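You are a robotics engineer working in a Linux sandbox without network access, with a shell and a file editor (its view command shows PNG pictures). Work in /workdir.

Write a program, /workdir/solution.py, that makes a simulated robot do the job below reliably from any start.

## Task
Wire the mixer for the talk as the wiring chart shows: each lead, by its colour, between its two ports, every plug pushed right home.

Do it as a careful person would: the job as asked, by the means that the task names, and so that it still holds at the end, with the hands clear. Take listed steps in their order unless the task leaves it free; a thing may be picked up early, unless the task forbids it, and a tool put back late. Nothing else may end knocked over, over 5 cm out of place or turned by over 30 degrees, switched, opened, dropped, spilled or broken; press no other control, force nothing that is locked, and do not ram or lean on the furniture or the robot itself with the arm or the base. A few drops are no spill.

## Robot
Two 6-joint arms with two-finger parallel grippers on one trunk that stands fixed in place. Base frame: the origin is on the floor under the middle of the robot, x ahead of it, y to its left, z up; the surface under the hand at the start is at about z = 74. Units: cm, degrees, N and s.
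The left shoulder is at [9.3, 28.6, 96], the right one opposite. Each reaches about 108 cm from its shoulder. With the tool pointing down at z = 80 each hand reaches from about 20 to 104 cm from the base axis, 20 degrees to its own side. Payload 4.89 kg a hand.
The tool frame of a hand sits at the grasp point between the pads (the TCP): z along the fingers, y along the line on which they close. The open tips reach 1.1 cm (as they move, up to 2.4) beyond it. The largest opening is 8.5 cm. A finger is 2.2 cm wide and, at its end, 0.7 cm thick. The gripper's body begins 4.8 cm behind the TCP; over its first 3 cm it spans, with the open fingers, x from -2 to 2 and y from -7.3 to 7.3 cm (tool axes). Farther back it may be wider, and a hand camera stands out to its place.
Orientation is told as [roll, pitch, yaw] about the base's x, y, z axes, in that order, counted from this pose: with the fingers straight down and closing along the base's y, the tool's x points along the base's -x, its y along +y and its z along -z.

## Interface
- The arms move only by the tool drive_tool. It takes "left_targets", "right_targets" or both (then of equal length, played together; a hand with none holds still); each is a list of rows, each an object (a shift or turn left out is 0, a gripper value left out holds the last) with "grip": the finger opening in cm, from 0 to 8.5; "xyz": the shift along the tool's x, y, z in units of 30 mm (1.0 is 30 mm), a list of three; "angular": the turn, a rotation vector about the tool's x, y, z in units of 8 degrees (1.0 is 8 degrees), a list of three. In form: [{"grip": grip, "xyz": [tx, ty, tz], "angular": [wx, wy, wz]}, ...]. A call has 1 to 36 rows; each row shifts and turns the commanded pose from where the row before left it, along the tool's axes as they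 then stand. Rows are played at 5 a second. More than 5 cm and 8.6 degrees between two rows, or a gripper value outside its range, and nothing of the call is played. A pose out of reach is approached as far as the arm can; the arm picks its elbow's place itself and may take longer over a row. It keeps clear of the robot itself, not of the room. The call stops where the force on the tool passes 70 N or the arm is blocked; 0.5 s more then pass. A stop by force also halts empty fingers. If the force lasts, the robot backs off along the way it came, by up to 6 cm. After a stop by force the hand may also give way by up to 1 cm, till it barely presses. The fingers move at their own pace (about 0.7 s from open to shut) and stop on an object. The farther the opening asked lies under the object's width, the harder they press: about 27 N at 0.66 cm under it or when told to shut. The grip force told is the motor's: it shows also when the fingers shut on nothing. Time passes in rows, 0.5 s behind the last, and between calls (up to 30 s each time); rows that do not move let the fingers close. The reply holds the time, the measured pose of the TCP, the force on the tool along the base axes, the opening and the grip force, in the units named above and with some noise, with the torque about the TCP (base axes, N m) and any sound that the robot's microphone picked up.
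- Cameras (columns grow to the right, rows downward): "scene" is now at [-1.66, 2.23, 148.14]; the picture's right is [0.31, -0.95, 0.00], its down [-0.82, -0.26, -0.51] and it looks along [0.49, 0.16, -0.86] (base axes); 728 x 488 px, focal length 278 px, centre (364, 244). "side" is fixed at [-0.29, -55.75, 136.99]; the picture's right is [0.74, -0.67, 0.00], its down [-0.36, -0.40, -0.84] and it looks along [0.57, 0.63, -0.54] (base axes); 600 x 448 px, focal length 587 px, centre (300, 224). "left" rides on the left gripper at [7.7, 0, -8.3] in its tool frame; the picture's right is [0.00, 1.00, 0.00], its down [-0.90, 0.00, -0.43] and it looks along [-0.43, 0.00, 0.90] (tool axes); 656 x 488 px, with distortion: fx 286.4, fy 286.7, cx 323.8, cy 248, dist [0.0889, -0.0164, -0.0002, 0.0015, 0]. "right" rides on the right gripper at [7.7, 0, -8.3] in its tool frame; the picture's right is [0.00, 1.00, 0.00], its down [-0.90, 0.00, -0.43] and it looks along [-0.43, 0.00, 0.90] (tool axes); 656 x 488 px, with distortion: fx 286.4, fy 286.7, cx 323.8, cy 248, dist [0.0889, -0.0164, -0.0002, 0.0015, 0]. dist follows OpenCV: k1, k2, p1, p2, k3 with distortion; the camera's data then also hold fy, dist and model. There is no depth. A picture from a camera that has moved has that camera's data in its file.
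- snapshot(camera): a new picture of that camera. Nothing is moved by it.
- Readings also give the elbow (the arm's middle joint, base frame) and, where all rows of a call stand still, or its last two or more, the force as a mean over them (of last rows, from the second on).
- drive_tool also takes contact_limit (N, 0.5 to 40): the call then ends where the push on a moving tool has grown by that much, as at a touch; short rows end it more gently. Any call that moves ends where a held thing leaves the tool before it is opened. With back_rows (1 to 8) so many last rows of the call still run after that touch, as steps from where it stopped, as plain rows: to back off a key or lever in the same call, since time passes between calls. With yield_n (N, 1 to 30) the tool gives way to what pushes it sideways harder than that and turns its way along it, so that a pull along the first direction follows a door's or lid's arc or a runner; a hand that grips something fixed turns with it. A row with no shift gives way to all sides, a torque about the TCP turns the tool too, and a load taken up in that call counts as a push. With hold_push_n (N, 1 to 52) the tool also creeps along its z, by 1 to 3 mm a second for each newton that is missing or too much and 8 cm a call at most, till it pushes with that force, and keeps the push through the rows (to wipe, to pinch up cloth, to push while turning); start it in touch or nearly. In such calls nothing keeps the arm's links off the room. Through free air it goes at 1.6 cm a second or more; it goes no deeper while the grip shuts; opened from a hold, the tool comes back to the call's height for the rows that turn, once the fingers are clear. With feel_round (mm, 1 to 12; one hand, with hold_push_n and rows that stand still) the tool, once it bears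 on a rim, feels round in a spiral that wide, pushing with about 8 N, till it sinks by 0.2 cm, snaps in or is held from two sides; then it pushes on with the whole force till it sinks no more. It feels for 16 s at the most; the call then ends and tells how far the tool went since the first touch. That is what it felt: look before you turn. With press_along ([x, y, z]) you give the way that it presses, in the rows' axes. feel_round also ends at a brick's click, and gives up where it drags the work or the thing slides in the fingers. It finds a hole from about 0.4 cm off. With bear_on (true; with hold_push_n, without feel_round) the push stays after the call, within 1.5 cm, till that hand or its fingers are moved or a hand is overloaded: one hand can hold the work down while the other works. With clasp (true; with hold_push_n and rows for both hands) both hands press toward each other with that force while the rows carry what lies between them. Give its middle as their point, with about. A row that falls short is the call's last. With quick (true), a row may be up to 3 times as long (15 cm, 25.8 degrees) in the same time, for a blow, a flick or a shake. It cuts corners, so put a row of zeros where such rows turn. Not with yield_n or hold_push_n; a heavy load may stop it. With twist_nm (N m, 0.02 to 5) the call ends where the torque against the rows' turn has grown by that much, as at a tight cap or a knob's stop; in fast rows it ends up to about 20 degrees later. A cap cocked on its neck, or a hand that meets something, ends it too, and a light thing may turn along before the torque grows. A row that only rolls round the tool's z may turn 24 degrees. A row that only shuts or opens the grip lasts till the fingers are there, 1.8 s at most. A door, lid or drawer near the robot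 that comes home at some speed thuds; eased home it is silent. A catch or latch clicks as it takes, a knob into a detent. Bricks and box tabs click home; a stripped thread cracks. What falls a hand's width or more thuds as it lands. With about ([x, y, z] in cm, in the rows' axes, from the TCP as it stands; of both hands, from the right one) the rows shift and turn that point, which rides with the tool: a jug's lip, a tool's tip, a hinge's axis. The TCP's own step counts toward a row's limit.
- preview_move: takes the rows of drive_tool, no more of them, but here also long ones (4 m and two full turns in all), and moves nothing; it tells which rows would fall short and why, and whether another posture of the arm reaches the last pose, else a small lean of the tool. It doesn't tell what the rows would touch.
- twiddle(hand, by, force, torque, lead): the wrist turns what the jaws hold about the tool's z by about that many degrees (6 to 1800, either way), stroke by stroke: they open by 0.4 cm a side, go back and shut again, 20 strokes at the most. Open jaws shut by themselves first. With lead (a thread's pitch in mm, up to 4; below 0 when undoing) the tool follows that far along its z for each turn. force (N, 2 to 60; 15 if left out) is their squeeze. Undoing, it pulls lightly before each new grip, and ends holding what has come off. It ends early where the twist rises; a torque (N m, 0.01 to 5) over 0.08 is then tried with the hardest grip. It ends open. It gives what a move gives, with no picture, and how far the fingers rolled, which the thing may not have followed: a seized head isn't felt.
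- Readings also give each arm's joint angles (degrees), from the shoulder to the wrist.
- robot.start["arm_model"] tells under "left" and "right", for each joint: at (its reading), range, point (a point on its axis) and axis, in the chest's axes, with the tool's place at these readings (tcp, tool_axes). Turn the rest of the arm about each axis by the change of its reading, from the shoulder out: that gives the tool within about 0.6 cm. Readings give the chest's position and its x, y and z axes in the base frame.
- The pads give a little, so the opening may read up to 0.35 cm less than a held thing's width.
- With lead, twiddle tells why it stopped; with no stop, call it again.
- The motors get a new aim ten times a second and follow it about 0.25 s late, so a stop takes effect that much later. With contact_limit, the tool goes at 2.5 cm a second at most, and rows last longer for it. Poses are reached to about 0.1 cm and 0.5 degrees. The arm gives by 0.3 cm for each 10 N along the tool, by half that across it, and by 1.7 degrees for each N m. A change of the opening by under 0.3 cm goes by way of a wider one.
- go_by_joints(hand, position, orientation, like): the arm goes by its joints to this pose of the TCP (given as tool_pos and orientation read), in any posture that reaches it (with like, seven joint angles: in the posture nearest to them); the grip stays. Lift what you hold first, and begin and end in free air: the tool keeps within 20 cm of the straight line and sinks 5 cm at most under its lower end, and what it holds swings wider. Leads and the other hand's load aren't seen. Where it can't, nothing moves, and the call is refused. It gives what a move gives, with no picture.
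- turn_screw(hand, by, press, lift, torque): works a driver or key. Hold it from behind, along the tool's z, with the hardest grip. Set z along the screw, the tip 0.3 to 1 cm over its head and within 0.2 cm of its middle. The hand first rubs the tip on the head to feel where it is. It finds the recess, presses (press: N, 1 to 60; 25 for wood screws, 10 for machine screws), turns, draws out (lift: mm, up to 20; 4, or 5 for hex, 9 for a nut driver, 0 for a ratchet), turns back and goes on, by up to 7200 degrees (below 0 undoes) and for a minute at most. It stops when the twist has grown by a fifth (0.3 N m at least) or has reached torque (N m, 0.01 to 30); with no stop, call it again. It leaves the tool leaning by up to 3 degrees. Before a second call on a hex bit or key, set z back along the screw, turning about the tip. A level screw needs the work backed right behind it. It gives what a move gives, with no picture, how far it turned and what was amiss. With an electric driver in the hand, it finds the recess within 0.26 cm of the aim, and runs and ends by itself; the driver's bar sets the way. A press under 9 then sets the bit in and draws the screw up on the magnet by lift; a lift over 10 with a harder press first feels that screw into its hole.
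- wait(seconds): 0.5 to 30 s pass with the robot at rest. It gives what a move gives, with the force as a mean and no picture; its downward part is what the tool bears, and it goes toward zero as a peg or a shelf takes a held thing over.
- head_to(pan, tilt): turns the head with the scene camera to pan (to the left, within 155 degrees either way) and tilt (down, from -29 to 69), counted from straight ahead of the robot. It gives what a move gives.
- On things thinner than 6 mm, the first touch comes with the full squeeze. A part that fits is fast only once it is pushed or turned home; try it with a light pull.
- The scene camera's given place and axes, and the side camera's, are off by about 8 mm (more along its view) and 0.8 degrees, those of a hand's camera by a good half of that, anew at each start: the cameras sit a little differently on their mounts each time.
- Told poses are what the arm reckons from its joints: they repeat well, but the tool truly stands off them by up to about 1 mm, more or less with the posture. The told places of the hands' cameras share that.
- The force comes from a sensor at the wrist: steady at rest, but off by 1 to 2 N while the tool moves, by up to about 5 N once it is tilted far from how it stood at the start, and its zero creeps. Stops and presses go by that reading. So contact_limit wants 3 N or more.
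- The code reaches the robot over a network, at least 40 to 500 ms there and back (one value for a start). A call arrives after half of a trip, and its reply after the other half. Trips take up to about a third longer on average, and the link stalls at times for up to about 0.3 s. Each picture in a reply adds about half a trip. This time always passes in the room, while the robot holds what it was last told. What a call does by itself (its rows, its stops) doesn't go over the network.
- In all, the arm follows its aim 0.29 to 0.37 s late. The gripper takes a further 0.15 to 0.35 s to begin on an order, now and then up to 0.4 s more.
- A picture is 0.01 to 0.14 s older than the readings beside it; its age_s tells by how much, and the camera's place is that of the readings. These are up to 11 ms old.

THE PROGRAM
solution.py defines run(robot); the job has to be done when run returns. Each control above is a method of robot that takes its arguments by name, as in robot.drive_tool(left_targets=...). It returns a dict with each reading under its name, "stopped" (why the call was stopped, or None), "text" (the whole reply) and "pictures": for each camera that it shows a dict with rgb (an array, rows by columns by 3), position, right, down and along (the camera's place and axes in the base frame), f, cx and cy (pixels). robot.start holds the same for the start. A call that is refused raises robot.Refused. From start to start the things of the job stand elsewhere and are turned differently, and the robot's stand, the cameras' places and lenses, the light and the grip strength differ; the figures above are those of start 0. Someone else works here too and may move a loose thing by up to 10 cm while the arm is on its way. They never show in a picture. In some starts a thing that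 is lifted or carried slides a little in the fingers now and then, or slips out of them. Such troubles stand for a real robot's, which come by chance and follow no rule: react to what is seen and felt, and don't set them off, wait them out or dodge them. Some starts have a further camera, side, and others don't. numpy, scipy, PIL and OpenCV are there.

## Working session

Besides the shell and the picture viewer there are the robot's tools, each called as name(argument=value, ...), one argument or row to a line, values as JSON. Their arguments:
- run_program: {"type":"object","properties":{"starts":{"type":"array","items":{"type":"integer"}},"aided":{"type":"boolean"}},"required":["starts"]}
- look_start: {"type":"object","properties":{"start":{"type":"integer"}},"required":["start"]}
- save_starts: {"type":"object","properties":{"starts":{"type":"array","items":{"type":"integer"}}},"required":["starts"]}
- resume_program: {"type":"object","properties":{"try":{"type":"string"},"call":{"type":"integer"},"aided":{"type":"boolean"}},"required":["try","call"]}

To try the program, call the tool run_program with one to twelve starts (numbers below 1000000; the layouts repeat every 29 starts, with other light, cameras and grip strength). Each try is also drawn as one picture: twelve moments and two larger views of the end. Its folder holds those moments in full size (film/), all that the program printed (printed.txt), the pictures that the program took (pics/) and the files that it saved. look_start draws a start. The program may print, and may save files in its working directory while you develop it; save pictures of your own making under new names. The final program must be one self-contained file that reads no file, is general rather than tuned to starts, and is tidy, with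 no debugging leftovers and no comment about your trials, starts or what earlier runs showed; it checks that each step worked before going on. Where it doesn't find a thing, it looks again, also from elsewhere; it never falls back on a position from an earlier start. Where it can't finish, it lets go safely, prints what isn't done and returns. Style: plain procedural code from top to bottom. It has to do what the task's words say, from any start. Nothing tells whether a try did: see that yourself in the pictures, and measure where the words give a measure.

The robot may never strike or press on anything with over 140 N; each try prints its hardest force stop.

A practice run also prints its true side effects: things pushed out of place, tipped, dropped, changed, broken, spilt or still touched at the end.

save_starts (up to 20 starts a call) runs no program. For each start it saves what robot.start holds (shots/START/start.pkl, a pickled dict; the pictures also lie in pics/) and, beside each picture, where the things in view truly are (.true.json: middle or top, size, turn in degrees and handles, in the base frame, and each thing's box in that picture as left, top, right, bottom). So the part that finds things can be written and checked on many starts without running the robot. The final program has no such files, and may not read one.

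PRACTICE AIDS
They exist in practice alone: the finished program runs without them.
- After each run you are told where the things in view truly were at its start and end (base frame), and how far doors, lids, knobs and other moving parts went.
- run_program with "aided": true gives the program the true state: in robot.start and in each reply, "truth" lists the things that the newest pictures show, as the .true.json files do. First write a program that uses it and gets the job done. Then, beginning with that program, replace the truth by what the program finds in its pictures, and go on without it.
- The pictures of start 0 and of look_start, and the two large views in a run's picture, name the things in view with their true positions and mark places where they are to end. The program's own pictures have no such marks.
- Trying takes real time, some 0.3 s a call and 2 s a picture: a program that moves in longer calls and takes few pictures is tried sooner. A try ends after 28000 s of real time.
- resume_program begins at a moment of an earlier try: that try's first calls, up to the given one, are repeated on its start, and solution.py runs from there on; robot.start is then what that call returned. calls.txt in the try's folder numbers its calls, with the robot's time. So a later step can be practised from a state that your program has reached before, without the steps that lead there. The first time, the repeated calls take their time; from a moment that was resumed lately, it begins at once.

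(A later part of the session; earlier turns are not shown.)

```bash
cd /workdir && cat src/20_ports.py src/30_plugs.py
```

```text
# ---------------------------------------------------------------- finding ports

def tint(rgb, colour):
    """How strongly picture values show the colour of a ring; the mixer's grey rings count as white."""
    r, g, b = rgb[..., 0], rgb[..., 1], rgb[..., 2]
    if colour == 'yellow':
        return np.minimum(r, g) - b
    if colour == 'red':
        return r - 1.5 * g
    if colour == 'green':
        return g - np.maximum(r, b)
    if colour == 'blue':
        return b - np.maximum(r, g)
    return (r + g + 2 * b) / 4


def ring_scores(view, centres, yaw, colour):
    """For each centre, how clearly an upright ring of that colour with a dark hole stands there."""
    shade = tint(view['image'], colour)
    light = tint(view['image'], 'white')
    middle = project(view, centres)
    sideways = project(view, centres + beside(yaw)) - middle
    upward = project(view, centres + UP) - middle
    inner, outer, bright = [], [], []
    for angle in np.arange(12) * np.pi / 6:
        spoke = np.cos(angle) * sideways + np.sin(angle) * upward
        inner.append(lookup(shade, middle + 0.74 * spoke))
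        outer.append(lookup(shade, middle + 1.38 * spoke))
        bright.append(lookup(light, middle + 1.38 * spoke))
    inner, outer, face = np.array(inner), np.array(outer), np.median(bright, 0)
    contrast = np.sort(inner - outer, 0)[1:5].mean(0)
    hole = np.median(inner, 0) - lookup(shade, middle)
    spread = np.subtract(*np.sort(inner, 0)[[-2, 1]])
    return np.clip(np.minimum(contrast, 2 * hole) / (0.5 * spread + 0.1 * face + 3), 0, None)


def trace_ring(view, centre, yaw, colour):
    """Trace the rim of a ring that stands near centre: the pixel of its middle, or None."""
    angles = np.arange(60) * np.pi / 30
    radii = np.arange(0.6, 1.56, 0.02)
    spokes = np.outer(np.cos(angles), beside(yaw)) + np.outer(np.sin(angles), UP)
    terms = np.column_stack([np.ones(60)] + [wave(k * angles) for k in (1, 2) for wave in (np.cos, np.sin)])
    shade = tint(view['image'], colour)
    for _ in range(3):
        polar = sample(view, centre + spokes[:, None] * radii[:, None], shade)
        drop = -np.gradient(ndimage.gaussian_filter(polar, (0.5, 3.0), mode=('wrap', 'nearest')), axis=1)
        drop[:, :8] = drop[:, -3:] = 0
        near = abs(np.arange(len(radii)) - drop.argmax(1)[:, None]) < 10
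        edge = np.clip(drop - 0.5 * drop.max(1, keepdims=True), 0, None) * near + 1e-9
        rim = edge @ radii / edge.sum(1)
        weight = np.ones(60)
        for scale in (0.2, 0.1, 0.05, 0.04, 0.04, 0.04):
            shape = np.linalg.lstsq(terms * weight[:, None], rim * weight, rcond=None)[0]
            miss = rim - terms @ shape
            weight = 1 / (1 + (miss / scale) ** 2)
        centre = centre + shape[1] * beside(yaw) + shape[2] * UP
    if np.mean(abs(miss) < 0.07) < 0.75 or abs(shape[0] - RING) > 0.17 or np.hypot(*shape[3:]) > 0.3:
        return None
    return SimpleNamespace(view=view, middle=project(view, centre))


def sight_ring(view, guess, yaw, colour, reach):
    """Look for a ring within reach of where it is thought to be, and trace it."""
    offsets = np.arange(-reach, reach + 0.01, 0.1)
    grid = guess + offsets[:, None, None] * UP + offsets[None, :, None] * beside(yaw)
    scores = ring_scores(view, grid, yaw, colour)
    if scores.max() < 0.8:
        return None
    return trace_ring(view, grid[np.unravel_index(scores.argmax(), scores.shape)], yaw, colour)


def face_heading(views, centre, device, likely=0.0, spread=50.0):
    """The heading of a device's face, from the edge where it meets the lighter table."""
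    yaws, scores = np.arange(likely - spread, likely + spread, 0.5), 0.0
    across, depth = np.meshgrid(np.linspace(-1, 1, 31) * (CASES[device][0][3] - 0.8), np.arange(-0.9, 0.9, 0.04))
    points = np.array([centre - PORT_HEIGHT * UP + across[..., None] * beside(yaw) + depth[..., None] * ahead(yaw)
                       for yaw in yaws])
    for view in views:
        light = np.log(sample(view, points, view['image'][..., 0]) + 10)
        drop = np.clip(light[:, :-4] - light[:, 4:], 0, 0.4)
        scores = scores + (drop.mean(-1) ** 2).max(-1)
    return yaws[ndimage.gaussian_filter1d(scores, 2).argmax()]


def facing(views, port):
    """The pictures that show the foot of a device's face best."""
    foot = port.centre - PORT_HEIGHT * UP

    def merit(view):
        line, (u, v) = foot - view['eye'], project(view, foot)
        inside = abs(u - view['cx']) < 0.9 * view['f'] and 20 < v < view['cy'] + 0.16 * view['fy']
        return inside * (line[0] - 0.5 * abs(line[1])) / (line @ line)

    return sorted(views, key=merit)[-4:]


def slot(colour):
    """How far to the left of the mixer's middle a lead's port lies."""
    return (2 - COLOURS.index(colour)) * PORT_PITCH


def socket(desk, colour, device):
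    """The centre and heading of the port of a lead on its own device or on the mixer."""
    port = desk.ports[device]
    return port.centre + (slot(colour) if device == 'mixer' else 0.0) * beside(port.yaw), port.yaw


def best_ring(views, grid, colour, allowed=True):
    """The clearest ring of a colour on a level grid of centres, with its rough heading, or None."""
    yaws = (-20.0, 0.0, 20.0)
    scores = np.array([[ring_scores(view, grid, yaw, colour) for view in views] for yaw in yaws]) * allowed
    for _ in range(4):
        turn, index, row, column = np.unravel_index(scores.argmax(), scores.shape)
        centre = grid[row, column]
        seen = scores.max() > 0.8 and trace_ring(views[index], centre, yaws[turn], colour)
        if seen:
            return SimpleNamespace(centre=on_level(seen.view, seen.middle, centre[2]), yaw=yaws[turn])
        scores[:, index, np.linalg.norm(grid - centre, axis=-1) < 1.0] = 0
    return None


def best_mixer(desk, views, grid, likely_yaw=0.0):
    """The best place on a level grid for the mixer, going by the ports in its row that are still free, or None."""
    step = grid[1, 0, 0] - grid[0, 0, 0]
    rings = np.minimum(np.max([ring_scores(view, grid, likely_yaw, 'white') for view in views], 0), 2.0)
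    rings = ndimage.maximum_filter(rings, 3).astype(np.float32)
    sides = [slot(colour) for colour in COLOURS if (colour, 'mixer') not in desk.seated]
    best = (1.2, None, 0.0)
    for turn in np.arange(-30, 30.1, 1.0):
        shifts = [side * beside(likely_yaw + turn) / step for side in sides]
        total = np.mean([cv2.warpAffine(rings, np.float32([[1, 0, -shift[1]], [0, 1, -shift[0]]]), rings.shape[::-1])
                         for shift in shifts], 0)
        total = cv2.blur(total, (3, 3)) - 0.002 * abs(turn)
        if total.max() > best[0]:
            best = (total.max(), grid[np.unravel_index(total.argmax(), total.shape)], likely_yaw + turn)
    return None if best[1] is None else SimpleNamespace(centre=best[1], yaw=best[2])


def find_devices(desk):
    """Look along the desk with both hands until the mixer and every ringed port is found."""
    grid = level_grid((30, 78), (-70, 70), desk.table + PORT_HEIGHT, 0.2)
    views = {hand: [] for hand in HANDS}
    for x, ys, yaw in ((36, (2, 34), 0), (30, (18, 52), 0), (38, (10, 45), -20), (38, (-10, 25), 20)):
        for hand, side in HANDS.items():
            for y in ys:
                travel(desk, hand, at(hand, [x, side * y, desk.table + 25], side * yaw, 30.0), WIDE)
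                views[hand].append(look(desk, hand))
        every = views['left'] + views['right']
        desk.ports = {'mixer': best_mixer(desk, every, grid)}
        if desk.ports['mixer']:
            allowed = room_around(desk, grid) > 1.5
            desk.ports.update({colour: best_ring(every, grid, colour, allowed) for colour in COLOURS})
        if all(desk.ports.values()):
            return views
        missing = [name for name, port in desk.ports.items() if not port]
        desk.ports = {name: port for name, port in desk.ports.items() if port}
    raise Trouble('found no port for: ' + ', '.join(missing))


def tour_ports(desk, hand):
    """Pictures of the ports from many sides."""
    side, mixer, views = HANDS[hand], desk.ports['mixer'], []
    for back, across, height, yaw, tilt, roll in ((9, 3, 9, 0, 15, 0), (10, -14, 12, 40, 15, 0), (10, 14, 12, -40, 15, 0),
                                                  (9, -8, 7, 0, 40, 0), (10, 30, 12, 10, 15, 0), (5, 22, 26, 0, 0, 0),
                                                  (12, 5, 14, 0, 25, -25), (12, 0, 14, 0, 25, 25)):
        place = mixer.centre - back * ahead(mixer.yaw) + side * across * beside(mixer.yaw) + height * UP
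        goal = free_stance(desk, hand, at(hand, place, mixer.yaw + side * yaw, tilt, side * roll), WIDE)
        if goal is not None:
            travel(desk, hand, goal, WIDE)
            views.append(look(desk, hand))
    return views


def calibrate(desk, hand, views):
    """Fit the mount of a hand's camera, and the ports, to the rings in its pictures."""
    mixer = desk.ports['mixer']
    sightings = {name: [] for name in desk.ports}
    for view in views:
        for colour in COLOURS:
            for device in (colour, 'mixer'):
                centre, yaw = socket(desk, colour, device)
                line = (centre - view['eye']) / np.linalg.norm(centre - view['eye'])
                if line @ ahead(yaw) > 0.35 and line @ view['axes'][2] > 0.6:
                    seen = sight_ring(view, centre, yaw, 'white' if device == 'mixer' else colour, 1.4)
                    if seen:
                        seen.side = slot(colour) if device == 'mixer' else 0.0
                        sightings[device].append(seen)
    if len({id(seen.view) for seen in sightings['mixer']}) < 4:
        raise Trouble(f'the {hand} camera does not show the ports well enough')
    names = [name for name in sightings if len(sightings[name]) > 1]

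    def misses(fit):
        mount, height, yaw, places = fit[:6], fit[6], fit[7], fit[8:].reshape(-1, 2)
        errors = [mount * [0.6, 0.6, 0.6, 30, 30, 30], [0.6 * (height - desk.table - PORT_HEIGHT)]]
        for name, place in zip(names, places):
            for seen in sightings[name]:
                errors.append(project(mounted(seen.view, mount), np.r_[place, height] + seen.side * beside(yaw)) - seen.middle)
        return np.concatenate(errors)

    fit = np.r_[np.zeros(6), mixer.centre[2], mixer.yaw, np.ravel([desk.ports[name].centre[:2] for name in names])]
    for loss in ('soft_l1', 'cauchy'):
        fit = least_squares(misses, fit, loss=loss, f_scale=0.5).x
    desk.mounts[hand], desk.port_levels[hand], desk.table = fit[:6], fit[6], fit[6] - PORT_HEIGHT
    for name, place in zip(names, fit[8:].reshape(-1, 2)):
        desk.ports[name].centre = np.r_[place, fit[6]]
    mixer.yaw = fit[7]
    note('calibrate', hand, fit[:3], np.degrees(fit[3:6]), 'z', fit[6], 'n', {k: len(v) for k, v in sightings.items()}, 'res', np.median(abs(misses(fit))), np.percentile(abs(misses(fit)), 95))
    return [mounted(view, fit[:6]) for view in views]


def update_port(desk, hand, view, colour, device):
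    """Measure a free port anew in a picture; tells how far it is from where it was, or None if it isn't seen."""
    (x, y, _), before = desk.ports[device].centre, socket(desk, colour, device)[0]
    grid = level_grid((x - 12, x + 12), (y - 22, y + 22), desk.port_levels[hand], 0.15)
    if device == 'mixer':
        port = best_mixer(desk, [view], grid, desk.ports[device].yaw)
    else:
        port = best_ring([view], grid, colour, np.hypot(grid[..., 0] - x, grid[..., 1] - y) < 12)
    side = slot(colour) if device == 'mixer' else 0.0
    ring = 'white' if device == 'mixer' else colour
    seen = port and sight_ring(view, port.centre + side * beside(port.yaw), port.yaw, ring, 0.6)
    if not seen:
        return None
    centre = on_level(view, seen.middle, desk.port_levels[hand])
    moved = np.linalg.norm(centre - before)
    port.yaw = face_heading([view], centre - side * beside(port.yaw), device, desk.ports[device].yaw, min(7 + 8 * moved, 40))
    port.centre = centre - side * beside(port.yaw)
    desk.ports[device] = port
    note('port', colour, device, centre, port.yaw, 'moved', centre - before)
    return moved


# ---------------------------------------------------------------- finding plugs

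def ramp(value, low, high):
    return np.clip((value - low) / (high - low), 0, 1)


def open_sight(view, boxes):
    """The part of a picture that is neither behind the fingers nor behind one of these boxes."""
    free = np.ones(view['image'].shape[:2], np.float32)
    free[int(view['cy'] + 0.16 * view['fy']):] = 0
    for port, box in boxes:
        corners = np.array([(a, b, c) for a in box[::3] for b in box[1::3] for c in box[2::3]])
        corners = port.centre - PORT_HEIGHT * UP + corners @ [ahead(port.yaw), beside(port.yaw), UP]
        points = np.linspace(corners[:, None], corners[None, :], 12).reshape(-1, 3)
        local = (points - view['eye']) @ view['axes'].T
        points = points[local[:, 2] > 0.5 * np.linalg.norm(local, axis=1)]
        if len(points) > 2:
            cv2.fillConvexPoly(free, cv2.convexHull(project(view, points).astype(np.int32)), 0)
    return free


def front_edge(desk, grid, ground, step):
    """The row of a map at which the table top begins, going by a long, sharp rise in brightness."""
    width = round(0.7 / step)
    length = step * np.sum(ground[width:] - ground[:-width] > 0.45, axis=1)
    rows = np.flatnonzero((length > 7.0) & (grid[width:, 0, 0] < desk.ports['mixer'].centre[0] - 25.0))
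    return rows.max() if len(rows) else 0


def table_map(desk, view, step, height=0.6):
    """What a picture shows on a level grid over the table: the share of each colour, and of black."""
    x, y, _ = on_level(view, np.array([view['cx'], 0.6 * view['cy']]), desk.table)
    span = max(0.9 * (view['eye'][2] - desk.table), 16.0)
    grid = level_grid((x - span, x + span), (y - span, y + span), desk.table + height, step)
    rgb = sample(view, grid)
    seen = sample(view, grid, open_sight(view, solids(desk) if height < PORT_HEIGHT else [])) > 0.99
    log = np.log(rgb + 4)
    warm, sunny = log[..., 0] - log[..., 1], log[..., 1] - log[..., 2]
    wood = seen & (rgb[..., 0] >= np.median(rgb[seen, 0])) if seen.any() else ~seen
    warm, sunny = warm - np.median(warm[wood]), sunny - np.median(sunny[wood])
    filled = np.where(seen[..., None], rgb, np.median(rgb[wood], 0)).astype(np.uint8)
    ground = np.log(cv2.medianBlur(filled, 2 * int(2.0 / step) + 1) + 4.0)
    light = log - ground
    seen[:front_edge(desk, grid, ground[..., 0], step)] = False
    shares = {'yellow': ramp(sunny, 0.25, 0.6) * ramp(abs(warm), 0.4, 0.25),
              'red': ramp(warm, 0.3, 0.7),
              'blue': ramp(sunny, -0.25, -0.5) * ramp(warm, -0.15, -0.35),
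              'green': ramp(warm, -0.22, -0.5) * ramp(sunny, -0.15, 0.05),
              'white': ramp(light[..., 2], 0.15, 0.4) * ramp(warm, -0.4, -0.25) * ramp(warm + sunny, -0.04, -0.16),
              'black': ramp(light.max(-1), -0.35, -0.8)}
    return SimpleNamespace(grid=grid, step=step, seen=seen,
                           shares={name: (share * seen).astype(np.float32) for name, share in shares.items()})


def plug_scores(table, colour, yaw):
    """For each point of a map, how well a plug fits whose barrel lies there, pointing along yaw."""
    reach = np.arange(-int(3.8 / table.step), int(3.8 / table.step) + 1) * table.step
    offsets = np.stack(np.meshgrid(reach, reach, indexing='ij'), -1)
    along, across = offsets @ ahead(yaw)[:2], abs(offsets @ beside(yaw)[:2])
    radius, end = RADIUS[colour], BARREL / 2

    def patch(back, front, width):
        inside = np.minimum(np.minimum(along - back, front - along), width - across)
        return ramp(inside, -table.step / 2, table.step / 2)

    barrel, cable, boot = patch(-end, end, radius), patch(-3.6, -2.8, 0.3), patch(-end - 0.75, -end - 0.15, 0.25)
    around = patch(-end - 0.7, end + 0.7, radius + 0.35) - barrel
    pattern = barrel / barrel.sum() - 0.8 * around / around.sum() + 0.2 * cable / cable.sum()
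    flanks = patch(-end, end, radius + 1.2) - patch(-end, end, radius + 0.5)
    dark = 0.2 * boot / boot.sum() - 0.4 * flanks / flanks.sum()
    return sum(cv2.filter2D(share, -1, kernel, borderType=cv2.BORDER_CONSTANT)
               for share, kernel in ((table.own, pattern), (table.black, dark), (table.others, 0.45 * barrel / barrel.sum())))


def lying(colour, centre, yaw, radius=None, score=0.0):
    """The barrel of a plug that lies on the table or, with its radius, a piece of cable."""
    return SimpleNamespace(colour=colour, centre=centre, yaw=wrap(yaw), radius=radius or RADIUS[colour], score=score)


def find_plugs(table, colour):
    """The plugs of a colour that lie on a map, the clearest first."""
    own = table.shares[colour]
    others = (1 - own) * np.max([table.shares[lead] for lead in COLOURS if lead != colour], 0)
    blobs = cv2.blur(own, (int(1.0 / table.step),) * 2)
    plugs, margin = [], int(7.0 / table.step)
    while blobs.max() > 0.58 and len(plugs) < 10:
        row, column = np.unravel_index(blobs.argmax(), blobs.shape)
        part = np.s_[max(row - margin, 0):row + margin, max(column - margin, 0):column + margin]
        crop = SimpleNamespace(step=table.step, own=own[part], others=others[part], black=table.shares['black'][part])
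        near = np.linalg.norm(table.grid[part] - table.grid[row, column], axis=-1) < 1.8
        yaw = 0.0
        for turns in (np.arange(-180, 180, 12.0), np.arange(-9, 10, 1.5)):
            scores = np.array([plug_scores(crop, colour, yaw + turn) * near for turn in turns])
            best = np.unravel_index(scores.argmax(), scores.shape)
            yaw += turns[best[0]]
        centre = table.grid[part][best[1:]]
        along, across = np.moveaxis((table.grid[part] - centre) @ np.transpose([ahead(yaw), beside(yaw)]), -1, 0)
        front, back = (crop.own[(way * along > 2.4) & (abs(across) < 0.3 * abs(along))].sum() * table.step ** 2 for way in (1, -1))
        yaw += 180 * (front > 2.5 * back + 0.3)
        plugs.append(lying(colour, centre - 0.12 * ahead(yaw), yaw, score=scores.max()))
        for spot in (centre, table.grid[row, column]):
            blobs[np.linalg.norm(table.grid - spot, axis=-1) < 1.9] = 0
    return distinct([plug for plug in plugs if plug.score > 0.7])


def distinct(plugs):
    """The plugs by falling score, without those that lie on a better one or on the start of its cable."""
    kept = []
    for plug in sorted(plugs, key=lambda plug: -plug.score):
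        if all(np.linalg.norm(plug.centre - other.centre + back * ahead(other.yaw)) > 1.2
               for other in kept for back in range(-1, 6)):
            kept.append(plug)
    return kept


def look_down(desk, hand, goal, step, height=0.6):
    """A map of the table from a stance, or from the nearest free one; the other hand goes if this one can't."""
    for hand in (hand, other(hand)):
        place = free_stance(desk, hand, at(hand, goal[:3], *goal[3:]), WIDE)
        if place is not None and np.linalg.norm(place[:2] - goal[:2]) < 7.0:
            try:
                travel(desk, hand, place, WIDE)
            except Barred:
                continue
            return table_map(desk, look(desk, hand), step, height)
    return None


def search_plugs(desk, colour):
    """Look over the table, from more and more places, until the loose plugs of a lead are found."""
    wanted = 2 - sum((colour, device) in desk.seated for device in (colour, 'mixer'))
    mixer, plugs = desk.ports['mixer'].centre, []
    first = HANDS[desk.hand or 'right']
    places = ((14, 22 * first, 0), (14, -22 * first, 0), (14, 0, 0), (14, -48, 0), (14, 45, 0), (8, 30, 90), (8, -30, -90),
              (8, 0, 90), (-8, 35, 0), (-8, -35, 0), (26, 15, 0), (26, -15, 0))
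    for count, place in enumerate(places):
        if place not in desk.maps:
            goal = np.r_[mixer[0] - place[0], mixer[1] + place[1], desk.table + 28, place[2], 0.0, 0.0]
            desk.maps[place] = look_down(desk, desk.hand or 'right', goal, 0.12)
        plugs = distinct(plugs + (find_plugs(desk.maps[place], colour) if desk.maps[place] else []))
        if len(plugs) >= wanted and plugs[wanted - 1].score > 1.0 - 0.04 * count:
            break
    note('search', colour, [(p.centre[:2].round(1).tolist(), round(float(p.yaw)), round(float(p.score), 2)) for p in plugs])
    if not plugs:
        raise Trouble(f'found no loose {colour} plug')
    return plugs[:wanted]


def inspect_plug(desk, hand, plug):
    """A plug as seen from close above, with a map of what lies around it."""
    found = []
    for height, turn, forward in ((14, 0, -1), (18, 90, 2), (18, -90, 2)):
        goal = np.r_[plug.centre + height * UP + forward * ahead(plug.yaw + turn), plug.yaw + turn, 0.0, 0.0]
        table = look_down(desk, hand, goal, 0.08)
        found += [(seen, table) for seen in (find_plugs(table, plug.colour) if table else [])
                  if np.linalg.norm(seen.centre - plug.centre) < 3.0]
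        if any(seen.score > 0.88 for seen, _ in found):
            break
    if not found:
        raise Trouble(f'the {plug.colour} plug is not where it was seen')
    return max(found, key=lambda pair: pair[0].score)


def on_map(table, layer, points):
    return lookup(layer.astype(np.float32), (points - table.grid[0, 0])[..., 1::-1] / table.step)


def on_table(table, place):
    """Whether a map shows the table top all round a place."""
    return on_map(table, table.seen, place + 2.0 * np.array([ahead(yaw) for yaw in range(0, 360, 90)])).min() > 0.5


def clutter(table, plug, back, front, inner, outer):
    """The area of leads on a map in the two strips beside a plug's axis; what isn't seen counts a little."""
    along, across = np.meshgrid(np.arange(back, front, 0.1), np.arange(-outer, outer + 0.01, 0.1))
    points = plug.centre + along[..., None] * ahead(plug.yaw) + across[..., None] * beside(plug.yaw)
    leads = np.max([on_map(table, table.shares[colour], points) for colour in COLOURS], 0) > 0.5
    inner = np.where(abs(along) < BARREL / 2 + 0.3, inner, min(inner, 0.55))
    return 0.01 * np.sum((leads + 0.1 * (1 - on_map(table, table.seen, points))) * (abs(across) >= inner))


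def cable_pieces(table, second, plug):
    """Pieces of a plug's cable where two maps agree that it lies on the table, those near the plug and clear of other leads first."""
    share = cv2.GaussianBlur(table.shares[plug.colour], (0, 0), 0.15 / table.step)
    slope_x, slope_y = np.gradient(share)
    xx, xy, yy = (cv2.GaussianBlur(term, (0, 0), 0.6 / table.step) for term in (slope_x ** 2, slope_x * slope_y, slope_y ** 2))
    distance = np.linalg.norm(table.grid - plug.centre, axis=-1)
    ridge = share * (np.hypot(xx - yy, 2 * xy) > 0.7 * (xx + yy)) * (distance > BARREL / 2 + BOOT + PAD)
    ridge *= on_map(second, second.shares[plug.colour], table.grid) > 0.4
    pieces = []
    while ridge.max() > 0.55:
        best = np.unravel_index(ridge.argmax(), ridge.shape)
        yaw = np.degrees(np.arctan2(2 * xy[best], xx[best] - yy[best])) / 2 + 90
        piece = lying(plug.colour, table.grid[best], yaw, CABLE_RADIUS)
        piece.score = -distance[best] - 25 * clutter(table, piece, -PAD - 0.3, PAD + 0.3, CABLE_RADIUS + 0.25, 1.5)
        pieces.append(piece)
        reach = int(1.2 / table.step)
        ridge[max(best[0] - reach, 0):best[0] + reach, max(best[1] - reach, 0):best[1] + reach] = 0
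    return sorted(pieces, key=lambda piece: -piece.score)
```

```bash
cd /workdir && cat src/40_grasp.py; cat tmp/nt.sh tmp/ed.py tmp/resume.py tmp/show.py; ./build.sh tmp/r1.py
```

```text
# ---------------------------------------------------------------- picking up and laying down

def grip_opening(plug):
    return 2 * plug.radius + 0.7


def grasp_stance(desk, hand, plug, flip=0.0, tilt=TILT, roll=0.0, along=GRASP_AT):
    """The stance with the fingertips on the table and the pads on either side of a lying plug."""
    axes = tool_axes(plug.yaw + flip, tilt, roll)
    tips = [(x, y * (grip_opening(plug) / 2 + 0.7), FINGERTIP) for x in (-PAD, PAD) for y in (-1, 1)]
    drop = -min(tips @ axes[2]) - plug.radius
    axis_point = np.r_[plug.centre[:2], desk.table + plug.radius] + along * ahead(plug.yaw)
    return at(hand, axis_point + axes[:, 2] * drop / axes[2, 2], plug.yaw + flip, tilt, roll)


def holding(desk, hand, plug, grasp):
    """How a lying plug sits in a hand at that stance: the middle of its barrel and its axis, in the tool's axes."""
    axes = tool_axes(*grasp[3:])
    centre = np.r_[plug.centre[:2], desk.table + plug.radius]
    return SimpleNamespace(hand=hand, plug=plug, colour=plug.colour, centre=(centre - grasp[:3]) @ axes * [1, 0, 1],
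                           axis=ahead(plug.yaw) @ axes, turn=wrap(grasp[3] - plug.yaw), lean=grasp[4:])


def stance_for(hold, centre, yaw):
    """The stance that puts the barrel of a held plug at centre, pointing along yaw."""
    axes = tool_axes(yaw + hold.turn, *hold.lean)
    return at(hold.hand, centre - axes @ hold.centre, yaw + hold.turn, *hold.lean)


def plug_outline(hold):
    return [hold.centre + np.outer(np.linspace(-BARREL / 2, BARREL / 2 + PIN[hold.colour], 6), hold.axis)]


def can_take(desk, hand, grasp, plug, room=0.25):
    """Whether a hand can come straight down to a grasp, and leave it."""
    route = [shifted(grasp, 9 * UP), grasp]
    return within_reach(hand, route) and clearance(desk, route, grip_opening(plug) + 0.3) > room


def can_get_to(desk, hand, grasp):
    return any(routes(desk, hand, shifted(grasp, 9 * UP), WIDE))


def can_plug(desk, hand, colour, device):
    centre, yaw = socket(desk, colour, device)
    return all(within_reach(hand, [at(hand, centre - back * ahead(yaw) + height * UP, yaw)])
               for back, height in ((1, 2), (7, 2), (7, 13)))


def pad_clutter(table, plug, along):
    """How much of other leads lies where the fingers would come down."""
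    return clutter(table, plug, along - PAD - 0.3, along + PAD + 0.1, plug.radius + 0.25, grip_opening(plug) / 2 + 0.8)


def lies_clean(table, plug):
    """Whether a plug lies flat and has room for the fingers: no other lead is under, over or next to it."""
    crossing = clutter(table, plug, -BARREL / 2 - BOOT, BARREL / 2, plug.radius + 0.25, plug.radius + 0.6)
    return crossing < CLEAN and pad_clutter(table, plug, GRASP_AT) < CLEAN


def mishaps_near(desk, place, reach):
    """How often a grasp has failed near a place."""
    return sum(np.linalg.norm(place[:2] - spot[:2]) < reach for spot in desk.mishaps)


def any_grasps(desk, table, plug):
    """The grasps that will do for shifting a plug, the best first."""
    ways = []
    for along in (GRASP_AT, 0.6, -1.0, 1.3, -1.5):
        mess = pad_clutter(table, plug, along)
        failed = mishaps_near(desk, plug.centre + along * ahead(plug.yaw), 0.6)
        for hand, flip, roll in product(HANDS, (0, 180), (0, 5, -5, 10, -10, 15, -15, 19, -19)):
            rise = (SKIM if mess > CLEAN else 0.0) + (grip_opening(plug) / 2 + 0.7) * abs(np.sin(np.radians(roll)))
            cost = 4 * min(mess, 0.5) + 2 * mess + 2 * abs(along - GRASP_AT) + (roll / 9) ** 2 + flip / 180 + (hand != desk.hand)
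            if rise < plug.radius - 0.1:
                ways.append((cost + 8 * failed, hand, flip, roll, along, mess))
    for cost, hand, flip, roll, along, mess in sorted(ways):
        grasp = grasp_stance(desk, hand, plug, flip, 0.0, roll, along)
        if can_take(desk, hand, grasp, plug) and can_get_to(desk, hand, grasp):
            yield hand, grasp, mess > CLEAN


def touch_down(desk, hand, goal):
    """Lower a hand onto the table at goal, or onto whatever lies there; tells how far above goal that is."""
    near = shifted(goal, 1.6 * UP)
    if stance(desk, hand)[2] < near[2] or not move(desk, hand, near, step=0.5, contact_limit=5.0):
        move(desk, hand, shifted(goal, 1.3 * UP), shifted(goal, -0.4 * UP), step=0.13, contact_limit=3.0)
    return stance(desk, hand)[2] - goal[2]


def held(desk, hold):
    return abs(desk.reading[hold.hand + '_gripper_width'] - 2 * hold.plug.radius) < 0.22


def pick_up(desk, hand, plug, grasp, crowded=False):
    """Shut the fingers lightly on a lying plug and lift it a little; gives how it is held."""
    travel(desk, hand, shifted(grasp, 9 * UP), grip_opening(plug))
    move(desk, hand, shifted(grasp, 4.5 * UP))
    desk.maps = {}
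    above = touch_down(desk, hand, grasp) - desk.touch[hand]
    if abs(above) < 0.15 and abs(grasp[5]) < 1.0:
        desk.touch[hand] += above / 2
    # Among other leads the fingertips pass just over their cables, which would wedge under them.
    gap = max(above + 0.06, SKIM if crowded or above > 0.15 else -1.0)
    desk.mishaps.append(grasp)
    if gap > plug.radius + (0.25 if crowded else -0.04):
        note('above', above)
        raise Barred(f'the fingers came down on something at the {plug.colour} plug')
    move(desk, hand, shifted(stance(desk, hand), (gap - above) * UP))
    for opening in (2 * plug.radius + 0.25, 2 * plug.radius - 0.3):
        width = set_grip(desk, hand, opening)
    desk.hold = hold = holding(desk, hand, plug, stance(desk, hand))
    note('pick', plug.colour, hand, grasp, 'above', above, 'gap', gap, 'width', width, 'F', force(desk, hand), desk.reading[hand + '_grasp_force'], 'hold', hold.centre)
    if held(desk, hold):
        move(desk, hand, shifted(stance(desk, hand), 0.45 * UP), step=0.25, contact_limit=5.0)
    if not held(desk, hold):
        raise Barred(f'the fingers did not shut on the {plug.colour} lead alone')
    desk.mishaps.pop()
    return hold


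def carry(desk, hold, goal, height=8.0):
    """Take a held plug to a stance without straining its lead."""
    hand = hold.hand
    route = find_route(desk, hand, goal, 2 * hold.plug.radius, height, plug_outline(hold))
    if route is None:
        raise Trouble(f'found no way for the {hold.colour} plug')
    guide(desk, hold, *route[1:])


def guide(desk, hold, *route, step=2.0):
    """Move a held plug along a route, stopping where it pulls or touches."""
    stopped = move(desk, hold.hand, *route, step=step, contact_limit=5.0)
    if stopped:
        note('stopped', stopped, stance(desk, hold.hand), force(desk, hold.hand))
    if not held(desk, hold):
        raise Trouble(f'the {hold.colour} plug slipped out of the fingers')
    if stopped or np.linalg.norm(stance(desk, hold.hand)[:3] - route[-1][:3]) > 1.5:
        raise Caught(f'the {hold.colour} lead is caught')


def lay_down(desk, hold, spot):
    """Put a held plug on the table and let go of it."""
    goal = stance_for(hold, np.r_[spot.centre[:2], desk.table + hold.plug.radius], spot.yaw)
    carry(desk, hold, shifted(goal, 3 * UP), 6.0)
    touch_down(desk, hold.hand, goal)
    let_go(desk)


def let_go(desk):
    """Open the working hand and lift it clear."""
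    hand = desk.hand
    move(desk, hand, shifted(stance(desk, hand), 0.1 * UP))
    set_grip(desk, hand, min(max(desk.reading[hand + '_gripper_width'] + 1.0, 2.2), WIDE))
    desk.hold = None
    lift_clear(desk)


def free_spot(desk, table, plug, hold, device, far=0.0):
    """A place and heading about that far from a plug where it would lie clean, and from where a hand could plug it in."""
    spots = [(abs(np.hypot(x, y) - far) + abs(turn) / 12 + 0.5 * max(-x, 0), x, y, turn)
             for x, y, turn in product(np.arange(-12, 12.1, 1.5), np.arange(-15, 15.1, 1.5), (0, 25, -25, 60, -60, 100, -100))]
    anchors = [socket(desk, *end)[0] - 6 * ahead(0) for end in desk.seated if end[0] == plug.colour]
    best = (np.inf, None)
    for cost, x, y, turn in sorted(spots):
        if cost > best[0]:
            break
        spot = lying(plug.colour, plug.centre + x * ahead(plug.yaw) + y * beside(plug.yaw), plug.yaw + turn)
        taut = any(np.linalg.norm(spot.centre - 3 * ahead(spot.yaw) - anchor) > CABLE - 4 for anchor in anchors)
        if taut or not on_table(table, spot.centre):
            continue
        cost += 6 * clutter(table, spot, -3.5, 2.5, 0.0, 2.4) + 2 * clutter(table, spot, 2.5, 5.0, 0.0, 1.0)
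        if cost < best[0] and can_take(desk, hold.hand, stance_for(hold, spot.centre, spot.yaw), plug, 1.0) and any(
                can_plug(desk, hand, plug.colour, device) and
                can_take(desk, hand, grasp_stance(desk, hand, spot), plug, 1.5) for hand in HANDS):
            best = (cost, spot)
    return best[1]


def shift_plug(desk, table, plug, device, far):
    """Move a plug that lies badly to where it can be taken properly; gives that spot, or None."""
    for (hand, grasp, crowded), _ in zip(any_grasps(desk, table, plug), range(8)):
        spot = free_spot(desk, table, plug, holding(desk, hand, plug, grasp), device, far)
        if spot:
            note('shift', plug.colour, plug.centre, plug.yaw, 'to', spot.centre, spot.yaw)
            hold = pick_up(desk, hand, plug, grasp, crowded)
            back_out(desk, table, plug, hold)
            lay_down(desk, hold, spot)
            return spot
    return None


def drag_plug(desk, plug):
    """Draw a plug that the fingers can't get at into the open by its cable."""
    second, table = (look_down(desk, desk.hand, np.r_[plug.centre + [forward, aside, 23.0], 0.0, 0.0, 0.0], 0.1, CABLE_RADIUS)
                     for forward, aside in ((-9.0, 5.0), (1.0, -2.0)))
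    pieces = cable_pieces(table, second, plug) if table and second else []
    for piece in sorted(pieces, key=lambda piece: mishaps_near(desk, piece.centre, 3.0)):
        middle = np.r_[desk.ports['mixer'].centre[0] - 17.0, piece.centre[1:]]
        way = (piece.centre - plug.centre) / np.linalg.norm(piece.centre - plug.centre) + np.clip((middle - plug.centre) / 8 * ahead(0), -0.8, 0.8)
        way *= 10.0 / max(np.linalg.norm(way), 0.8)
        if not on_table(table, piece.centre + way) and not on_table(second, piece.centre + way):
            continue
        for hand, flip in product((desk.hand, other(desk.hand)), (0, 180)):
            grasp = grasp_stance(desk, hand, piece, flip, 0.0, 0.0, 0.0)
            route = [shifted(grasp, 1.5 * UP), shifted(grasp, 1.5 * UP + way)]
            if can_take(desk, hand, grasp, piece) and within_reach(hand, route) and clearance(desk, route, 1.5) > 0.2:
                note('drag', plug.colour, piece.centre, piece.yaw, piece.score, way)
                pick_up(desk, hand, piece, grasp)
                move(desk, hand, *route, step=1.0, contact_limit=5.0)
                return let_go(desk)
    raise Trouble(f'the {plug.colour} plug and its cable lie out of reach of the fingers')


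def back_out(desk, table, plug, hold):
    """Draw a plug that was just taken out from under any lead that crosses its pin."""
    tip = BARREL / 2 + PIN[plug.colour]
    if clutter(table, plug, BARREL / 2 + 0.3, tip + 0.2, 0.45, 0.9) > CLEAN:
        start = stance(desk, hold.hand)
        goal = shifted(start, -(PIN[plug.colour] + 0.8) * ahead(plug.yaw))
        if clearance(desk, [start, goal], 2 * plug.radius) > 0.2:
            move(desk, hold.hand, goal, step=0.5, contact_limit=5.0)


def take_plug(desk, plug, device):
    """Get a plug into the hand that will plug it in, level and pointing the way the hand does."""
    colour = plug.colour
    for attempt in range(4):
        middle = (plug.centre[1] + socket(desk, colour, device)[0][1]) / 2
        hands = [hand for hand in sorted(HANDS, key=lambda hand: -HANDS[hand] * middle) if can_plug(desk, hand, colour, device)]
        if not hands:
            raise Trouble(f'no hand reaches the port of the {colour} plug')
        plug, table = inspect_plug(desk, hands[0], plug)
        note('inspect', colour, plug.centre, plug.yaw, plug.score, 'clean', lies_clean(table, plug), pad_clutter(table, plug, GRASP_AT))
        for hand in hands:
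            grasp = grasp_stance(desk, hand, plug)
            clean = lies_clean(table, plug) or attempt > 1 and pad_clutter(table, plug, GRASP_AT) < CLEAN
            if clean and can_take(desk, hand, grasp, plug) and can_get_to(desk, hand, grasp):
                hold = pick_up(desk, hand, plug, grasp)
                set_grip(desk, hand, 0.0)
                back_out(desk, table, plug, hold)
                return hold
        plug = attempt < 3 and shift_plug(desk, table, plug, device, 2.0 + 4.0 * attempt)
        if not plug:
            break
    raise Barred(f'the {colour} plug does not lie where it can be taken')


def empty_hand(desk, device, caught):
    """After a step that failed: lay down what the working hand holds, where it lay before if it is caught, and lift the hand."""
    hold, desk.maps = desk.hold, {}
    if hold and held(desk, hold):
        here = stance(desk, hold.hand)
        below = lying(hold.colour, np.r_[here[0] - 4, here[1], desk.table], here[3] - hold.turn)
        spot = None if caught else free_spot(desk, table_map(desk, look(desk, hold.hand), 0.12), below, hold, device)
        try:
            return lay_down(desk, hold, spot or hold.plug)
        except Trouble:
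            here = stance(desk, hold.hand)
            touch_down(desk, hold.hand, shifted(here, (desk.table + FINGERTIP - here[2]) * UP))
    if desk.hand and stance(desk, desk.hand)[2] < desk.table + 18:
        let_go(desk)
    desk.hold = None
#!/bin/bash
# nt.sh RUN from to : condensed notes
awk -v a=${2:-0} -v b=${3:-99999} '{n=$2; gsub(/[#\]]/,"",n); if (n+0>=a && n+0<=b) print}' runs/$1/notes.txt | grep -v " inhand \| squeezed \| port " | sed -E 's/([0-9]\.[0-9]{2})[0-9]+/\1/g; s/(home|missed|stuck) -.* ([-0-9.]+:[-0-9]+\([^ ]*( [-0-9.]+ SNAP [-0-9]+)?) turned.*/\1 .. \2/; s/stopped in row.*tool got//' | cut -c1-230
def edit(f,*pairs):
    s=open(f).read()
    for a,b in pairs:
        assert s.count(a)==1,(f,a,s.count(a))
        s=s.replace(a,b)
    open(f,'w').write(s)
# resume.py RUN callno : writes tmp/r1.py that rebuilds the desk from the last picture logged at or before that call
import sys,pickle,numpy as np
L=pickle.load(open(f'runs/{sys.argv[1]}/log.pkl','rb')); n=int(sys.argv[2])
e=[e for e in L if e['n']<=n][-1]
mounts={h:[x['mount'] for x in L if x['cam']==h and x['mount'] is not None][-1].tolist() for h in ('left','right')}
import re
notes=open(f'runs/{sys.argv[1]}/notes.txt').read()
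lev={h:float(z) for h,z in re.findall(r'calibrate (\w+) .* z ([\d.]+) n',notes)}
drawn=set(c for c,d in e['seated'] if c in('green','white'))
body=sys.argv[3] if len(sys.argv)>3 else 'job(desk)'
open('tmp/r1.py','w').write(f'''

def run(robot):
    desk = new_desk(robot)
    _N[0] = {n}
    desk.hand, desk.table, desk.seated, desk.drawn, desk.port_levels = {e['cam']!r}, {float(e['table'])}, {e['seated']!r}, {drawn!r}, {lev!r}
    desk.ports = {{k: SimpleNamespace(centre=np.array(c), yaw=y) for k, (c, y) in { {k:(v[0].tolist(),float(v[1])) for k,v in e['ports'].items()} !r}.items()}}
    desk.mounts = {{k: np.array(v) for k, v in {mounts!r}.items()}}
    {body}
    print('seated', len(desk.seated))
''')
print(e['n'],e['cam'],e['seated'])
exec(open('tmp/lib.py').read())
# show.py run ncols scale crop(u0,v0,u1,v1|-) call-numbers...
d=sys.argv[1]; L=pickle.load(open(d+'/log.pkl','rb')); n=int(sys.argv[2]); sc=float(sys.argv[3]); crop=sys.argv[4]
F=sorted([f for f in glob.glob(d+'/pics/*.png') if '/000_' not in f],key=lambda f:int(f.split('/')[-1].split('_')[0]))[-len(L):]
ims=[]
for a in sys.argv[5:]:
    i=min(range(len(L)),key=lambda i:abs(L[i]['n']-int(a)))
    im=cv2.imread(F[i])
    if crop!='-':
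        u0,v0,u1,v1=map(int,crop.split(',')); im=im[v0:v1,u0:u1]
        im=(255*(im/255.)**0.65).astype(np.uint8)
    im=cv2.resize(im,None,fx=sc,fy=sc,interpolation=cv2.INTER_CUBIC if sc>1 else cv2.INTER_AREA)
    cv2.putText(im,f"#{L[i]['n']} {L[i]['cam'][0]}",(4,16),0,.55,(0,255,255),1); ims.append(im)
cv2.imwrite('tmp/a.png',tile(ims,n))
1414 solution.py
```

resume_program(
  try="020_start230",
  call=383,
)

```text
start 230: the program ran to its end; ended at 758 s after 70 calls; force stops 0; side effects: none; picture: runs/022_start230/film.png
truly, at the start (base frame, cm): yellow lead middle [47.0, 10.6, 74.3]; yellow plug middle [46.1, 36.9, 74.6], turned 180.0 degrees; yellow plug middle [47.7, -15.8, 74.6], turned -89.0 degrees; red lead middle [36.2, 9.1, 74.3]; red plug middle [31.7, 36.1, 74.7], turned -11.0 degrees; red plug middle [39.8, -17.8, 74.7], turned 179.0 degrees; blue lead middle [55.2, 8.0, 74.3]; blue plug middle [54.9, 35.4, 74.7], turned -158.0 degrees; blue plug middle [55.4, -19.4, 74.7], turned -4.0 degrees; green lead middle [37.8, 0.5, 74.3]; green plug middle [40.7, 27.7, 74.7], turned -157.0 degrees; green plug middle [34.7, -26.7, 74.7], turned -172.0 degrees; white lead middle [48.5, -2.7, 74.3]; white plug middle [52.6, 23.6, 74.6], turned 171.0 degrees; white plug middle [44.3, -29.0, 74.6], turned 141.0 degrees; headphone amplifier middle [64.3, -17.5, 78.5], turned -85.0 degrees
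truly, at the end (base frame, cm): yellow lead middle [46.3, 25.5, 75.7]; yellow plug middle [57.5, 41.9, 78.2], turned 15.0 degrees; yellow plug middle [58.3, 11.4, 78.2], turned -179.0 degrees; red lead middle [44.9, 18.5, 76.1]; red plug middle [58.1, 31.9, 78.3], turned 22.0 degrees; red plug middle [59.3, 6.9, 78.3], turned -175.0 degrees; blue lead middle [46.0, 10.8, 75.7]; blue plug middle [60.4, 22.0, 78.3], turned 53.0 degrees; blue plug middle [59.2, 2.4, 78.3], turned -92.0 degrees; green lead middle [37.8, 0.5, 74.3]; green plug middle [40.6, 27.7, 74.7], turned 0.0 degrees; green plug middle [34.7, -26.7, 74.7], turned 177.0 degrees; white lead middle [45.7, -29.9, 76.5]; white plug middle [44.7, -11.9, 74.6], turned -168.0 degrees; white plug middle [59.2, -30.6, 78.3], turned 166.0 degrees; guest microphone middle [66.0, 22.0, 84.6], turned -90.0 degrees
seated 7
```

```bash
cd /workdir && cat runs/022_start230/notes.txt | cut -c1-1500; cat runs/022_start230/printed.txt
```

```text
[658s #392] search white [([44.3, -29.1], -99, 1.21), ([52.6, 23.5], 81, 1.09)]
[662s #395] inspect white [44.16, -28.71, 74.57] -99.0 1.159999966621399 clean True 0.0
[676s #403] pick white right [44.28, -27.96, 76.61, -99.0, 15.0, 0.0] above 0.02 gap 0.08 width 1.12 F [-0.5, -0.3, -0.4] 6.1 hold [-0.21, -0.0, 2.34]
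[696s #407] drawn out [41.79, -59.86, 92.18, -89.93, 14.7, -0.48] None [41.77, -59.85, 92.27, -90.08, 15.1, -0.29]
[711s #410] port white white [59.9, -30.59, 78.36] -6.63 moved [-0.1, 0.16, 0.19]
[716s #412] inhand white right raw [-1.36, 3.32, -0.11, 2.91] clear [0.17000000178813934, 0.10999999940395355] change [0.09, -0.03, -0.13, 0.45]
[741s #440] white white (0.0, 0.0) home -1.89:-0(0,0)[-0.01,-0.01] -1.68:0(0,-0)[0.05,-0.00] -1.55:0(1,-0)[-0.01,0.03] -1.40:0(0,-0)[0.02,-0.00] -1.20:0(0,-0)[-0.02,-0.01] -1.10:0(1,-0) -0.90:0(1,0) -0.76:3(-0,3) -0.67:4(1,2) -0.43:3(-0,0) -0.35:5(-1,1) -0.30:7(1,3) -0.27:7(-1,4) -0.26:8(1,3) -0.24:8(1,4) -0.14:12(0,5) 0.02:11(0,4) 0.02:14(-1,6) 0.12:14(1,6) 0.33:13(2,6) 0.44:13(1,4)[12,-2] 0.49:14(-0,2) 0.60:16(-1,1) 0.67:18(-3,2) 0.83:18(-1,2) 1.09 SNAP 17 turned [0.22, -1.4, -0.1]
[754s #450] check white white True 1
[754s #450] check blue mixer True 1
[754s #450] check red mixer True 1
[758s #453] check yellow mixer True 2
[758s #453] check blue blue True 2
[758s #453] check red red True 2
[758s #453] check yellow yellow True 2
seated 7
```

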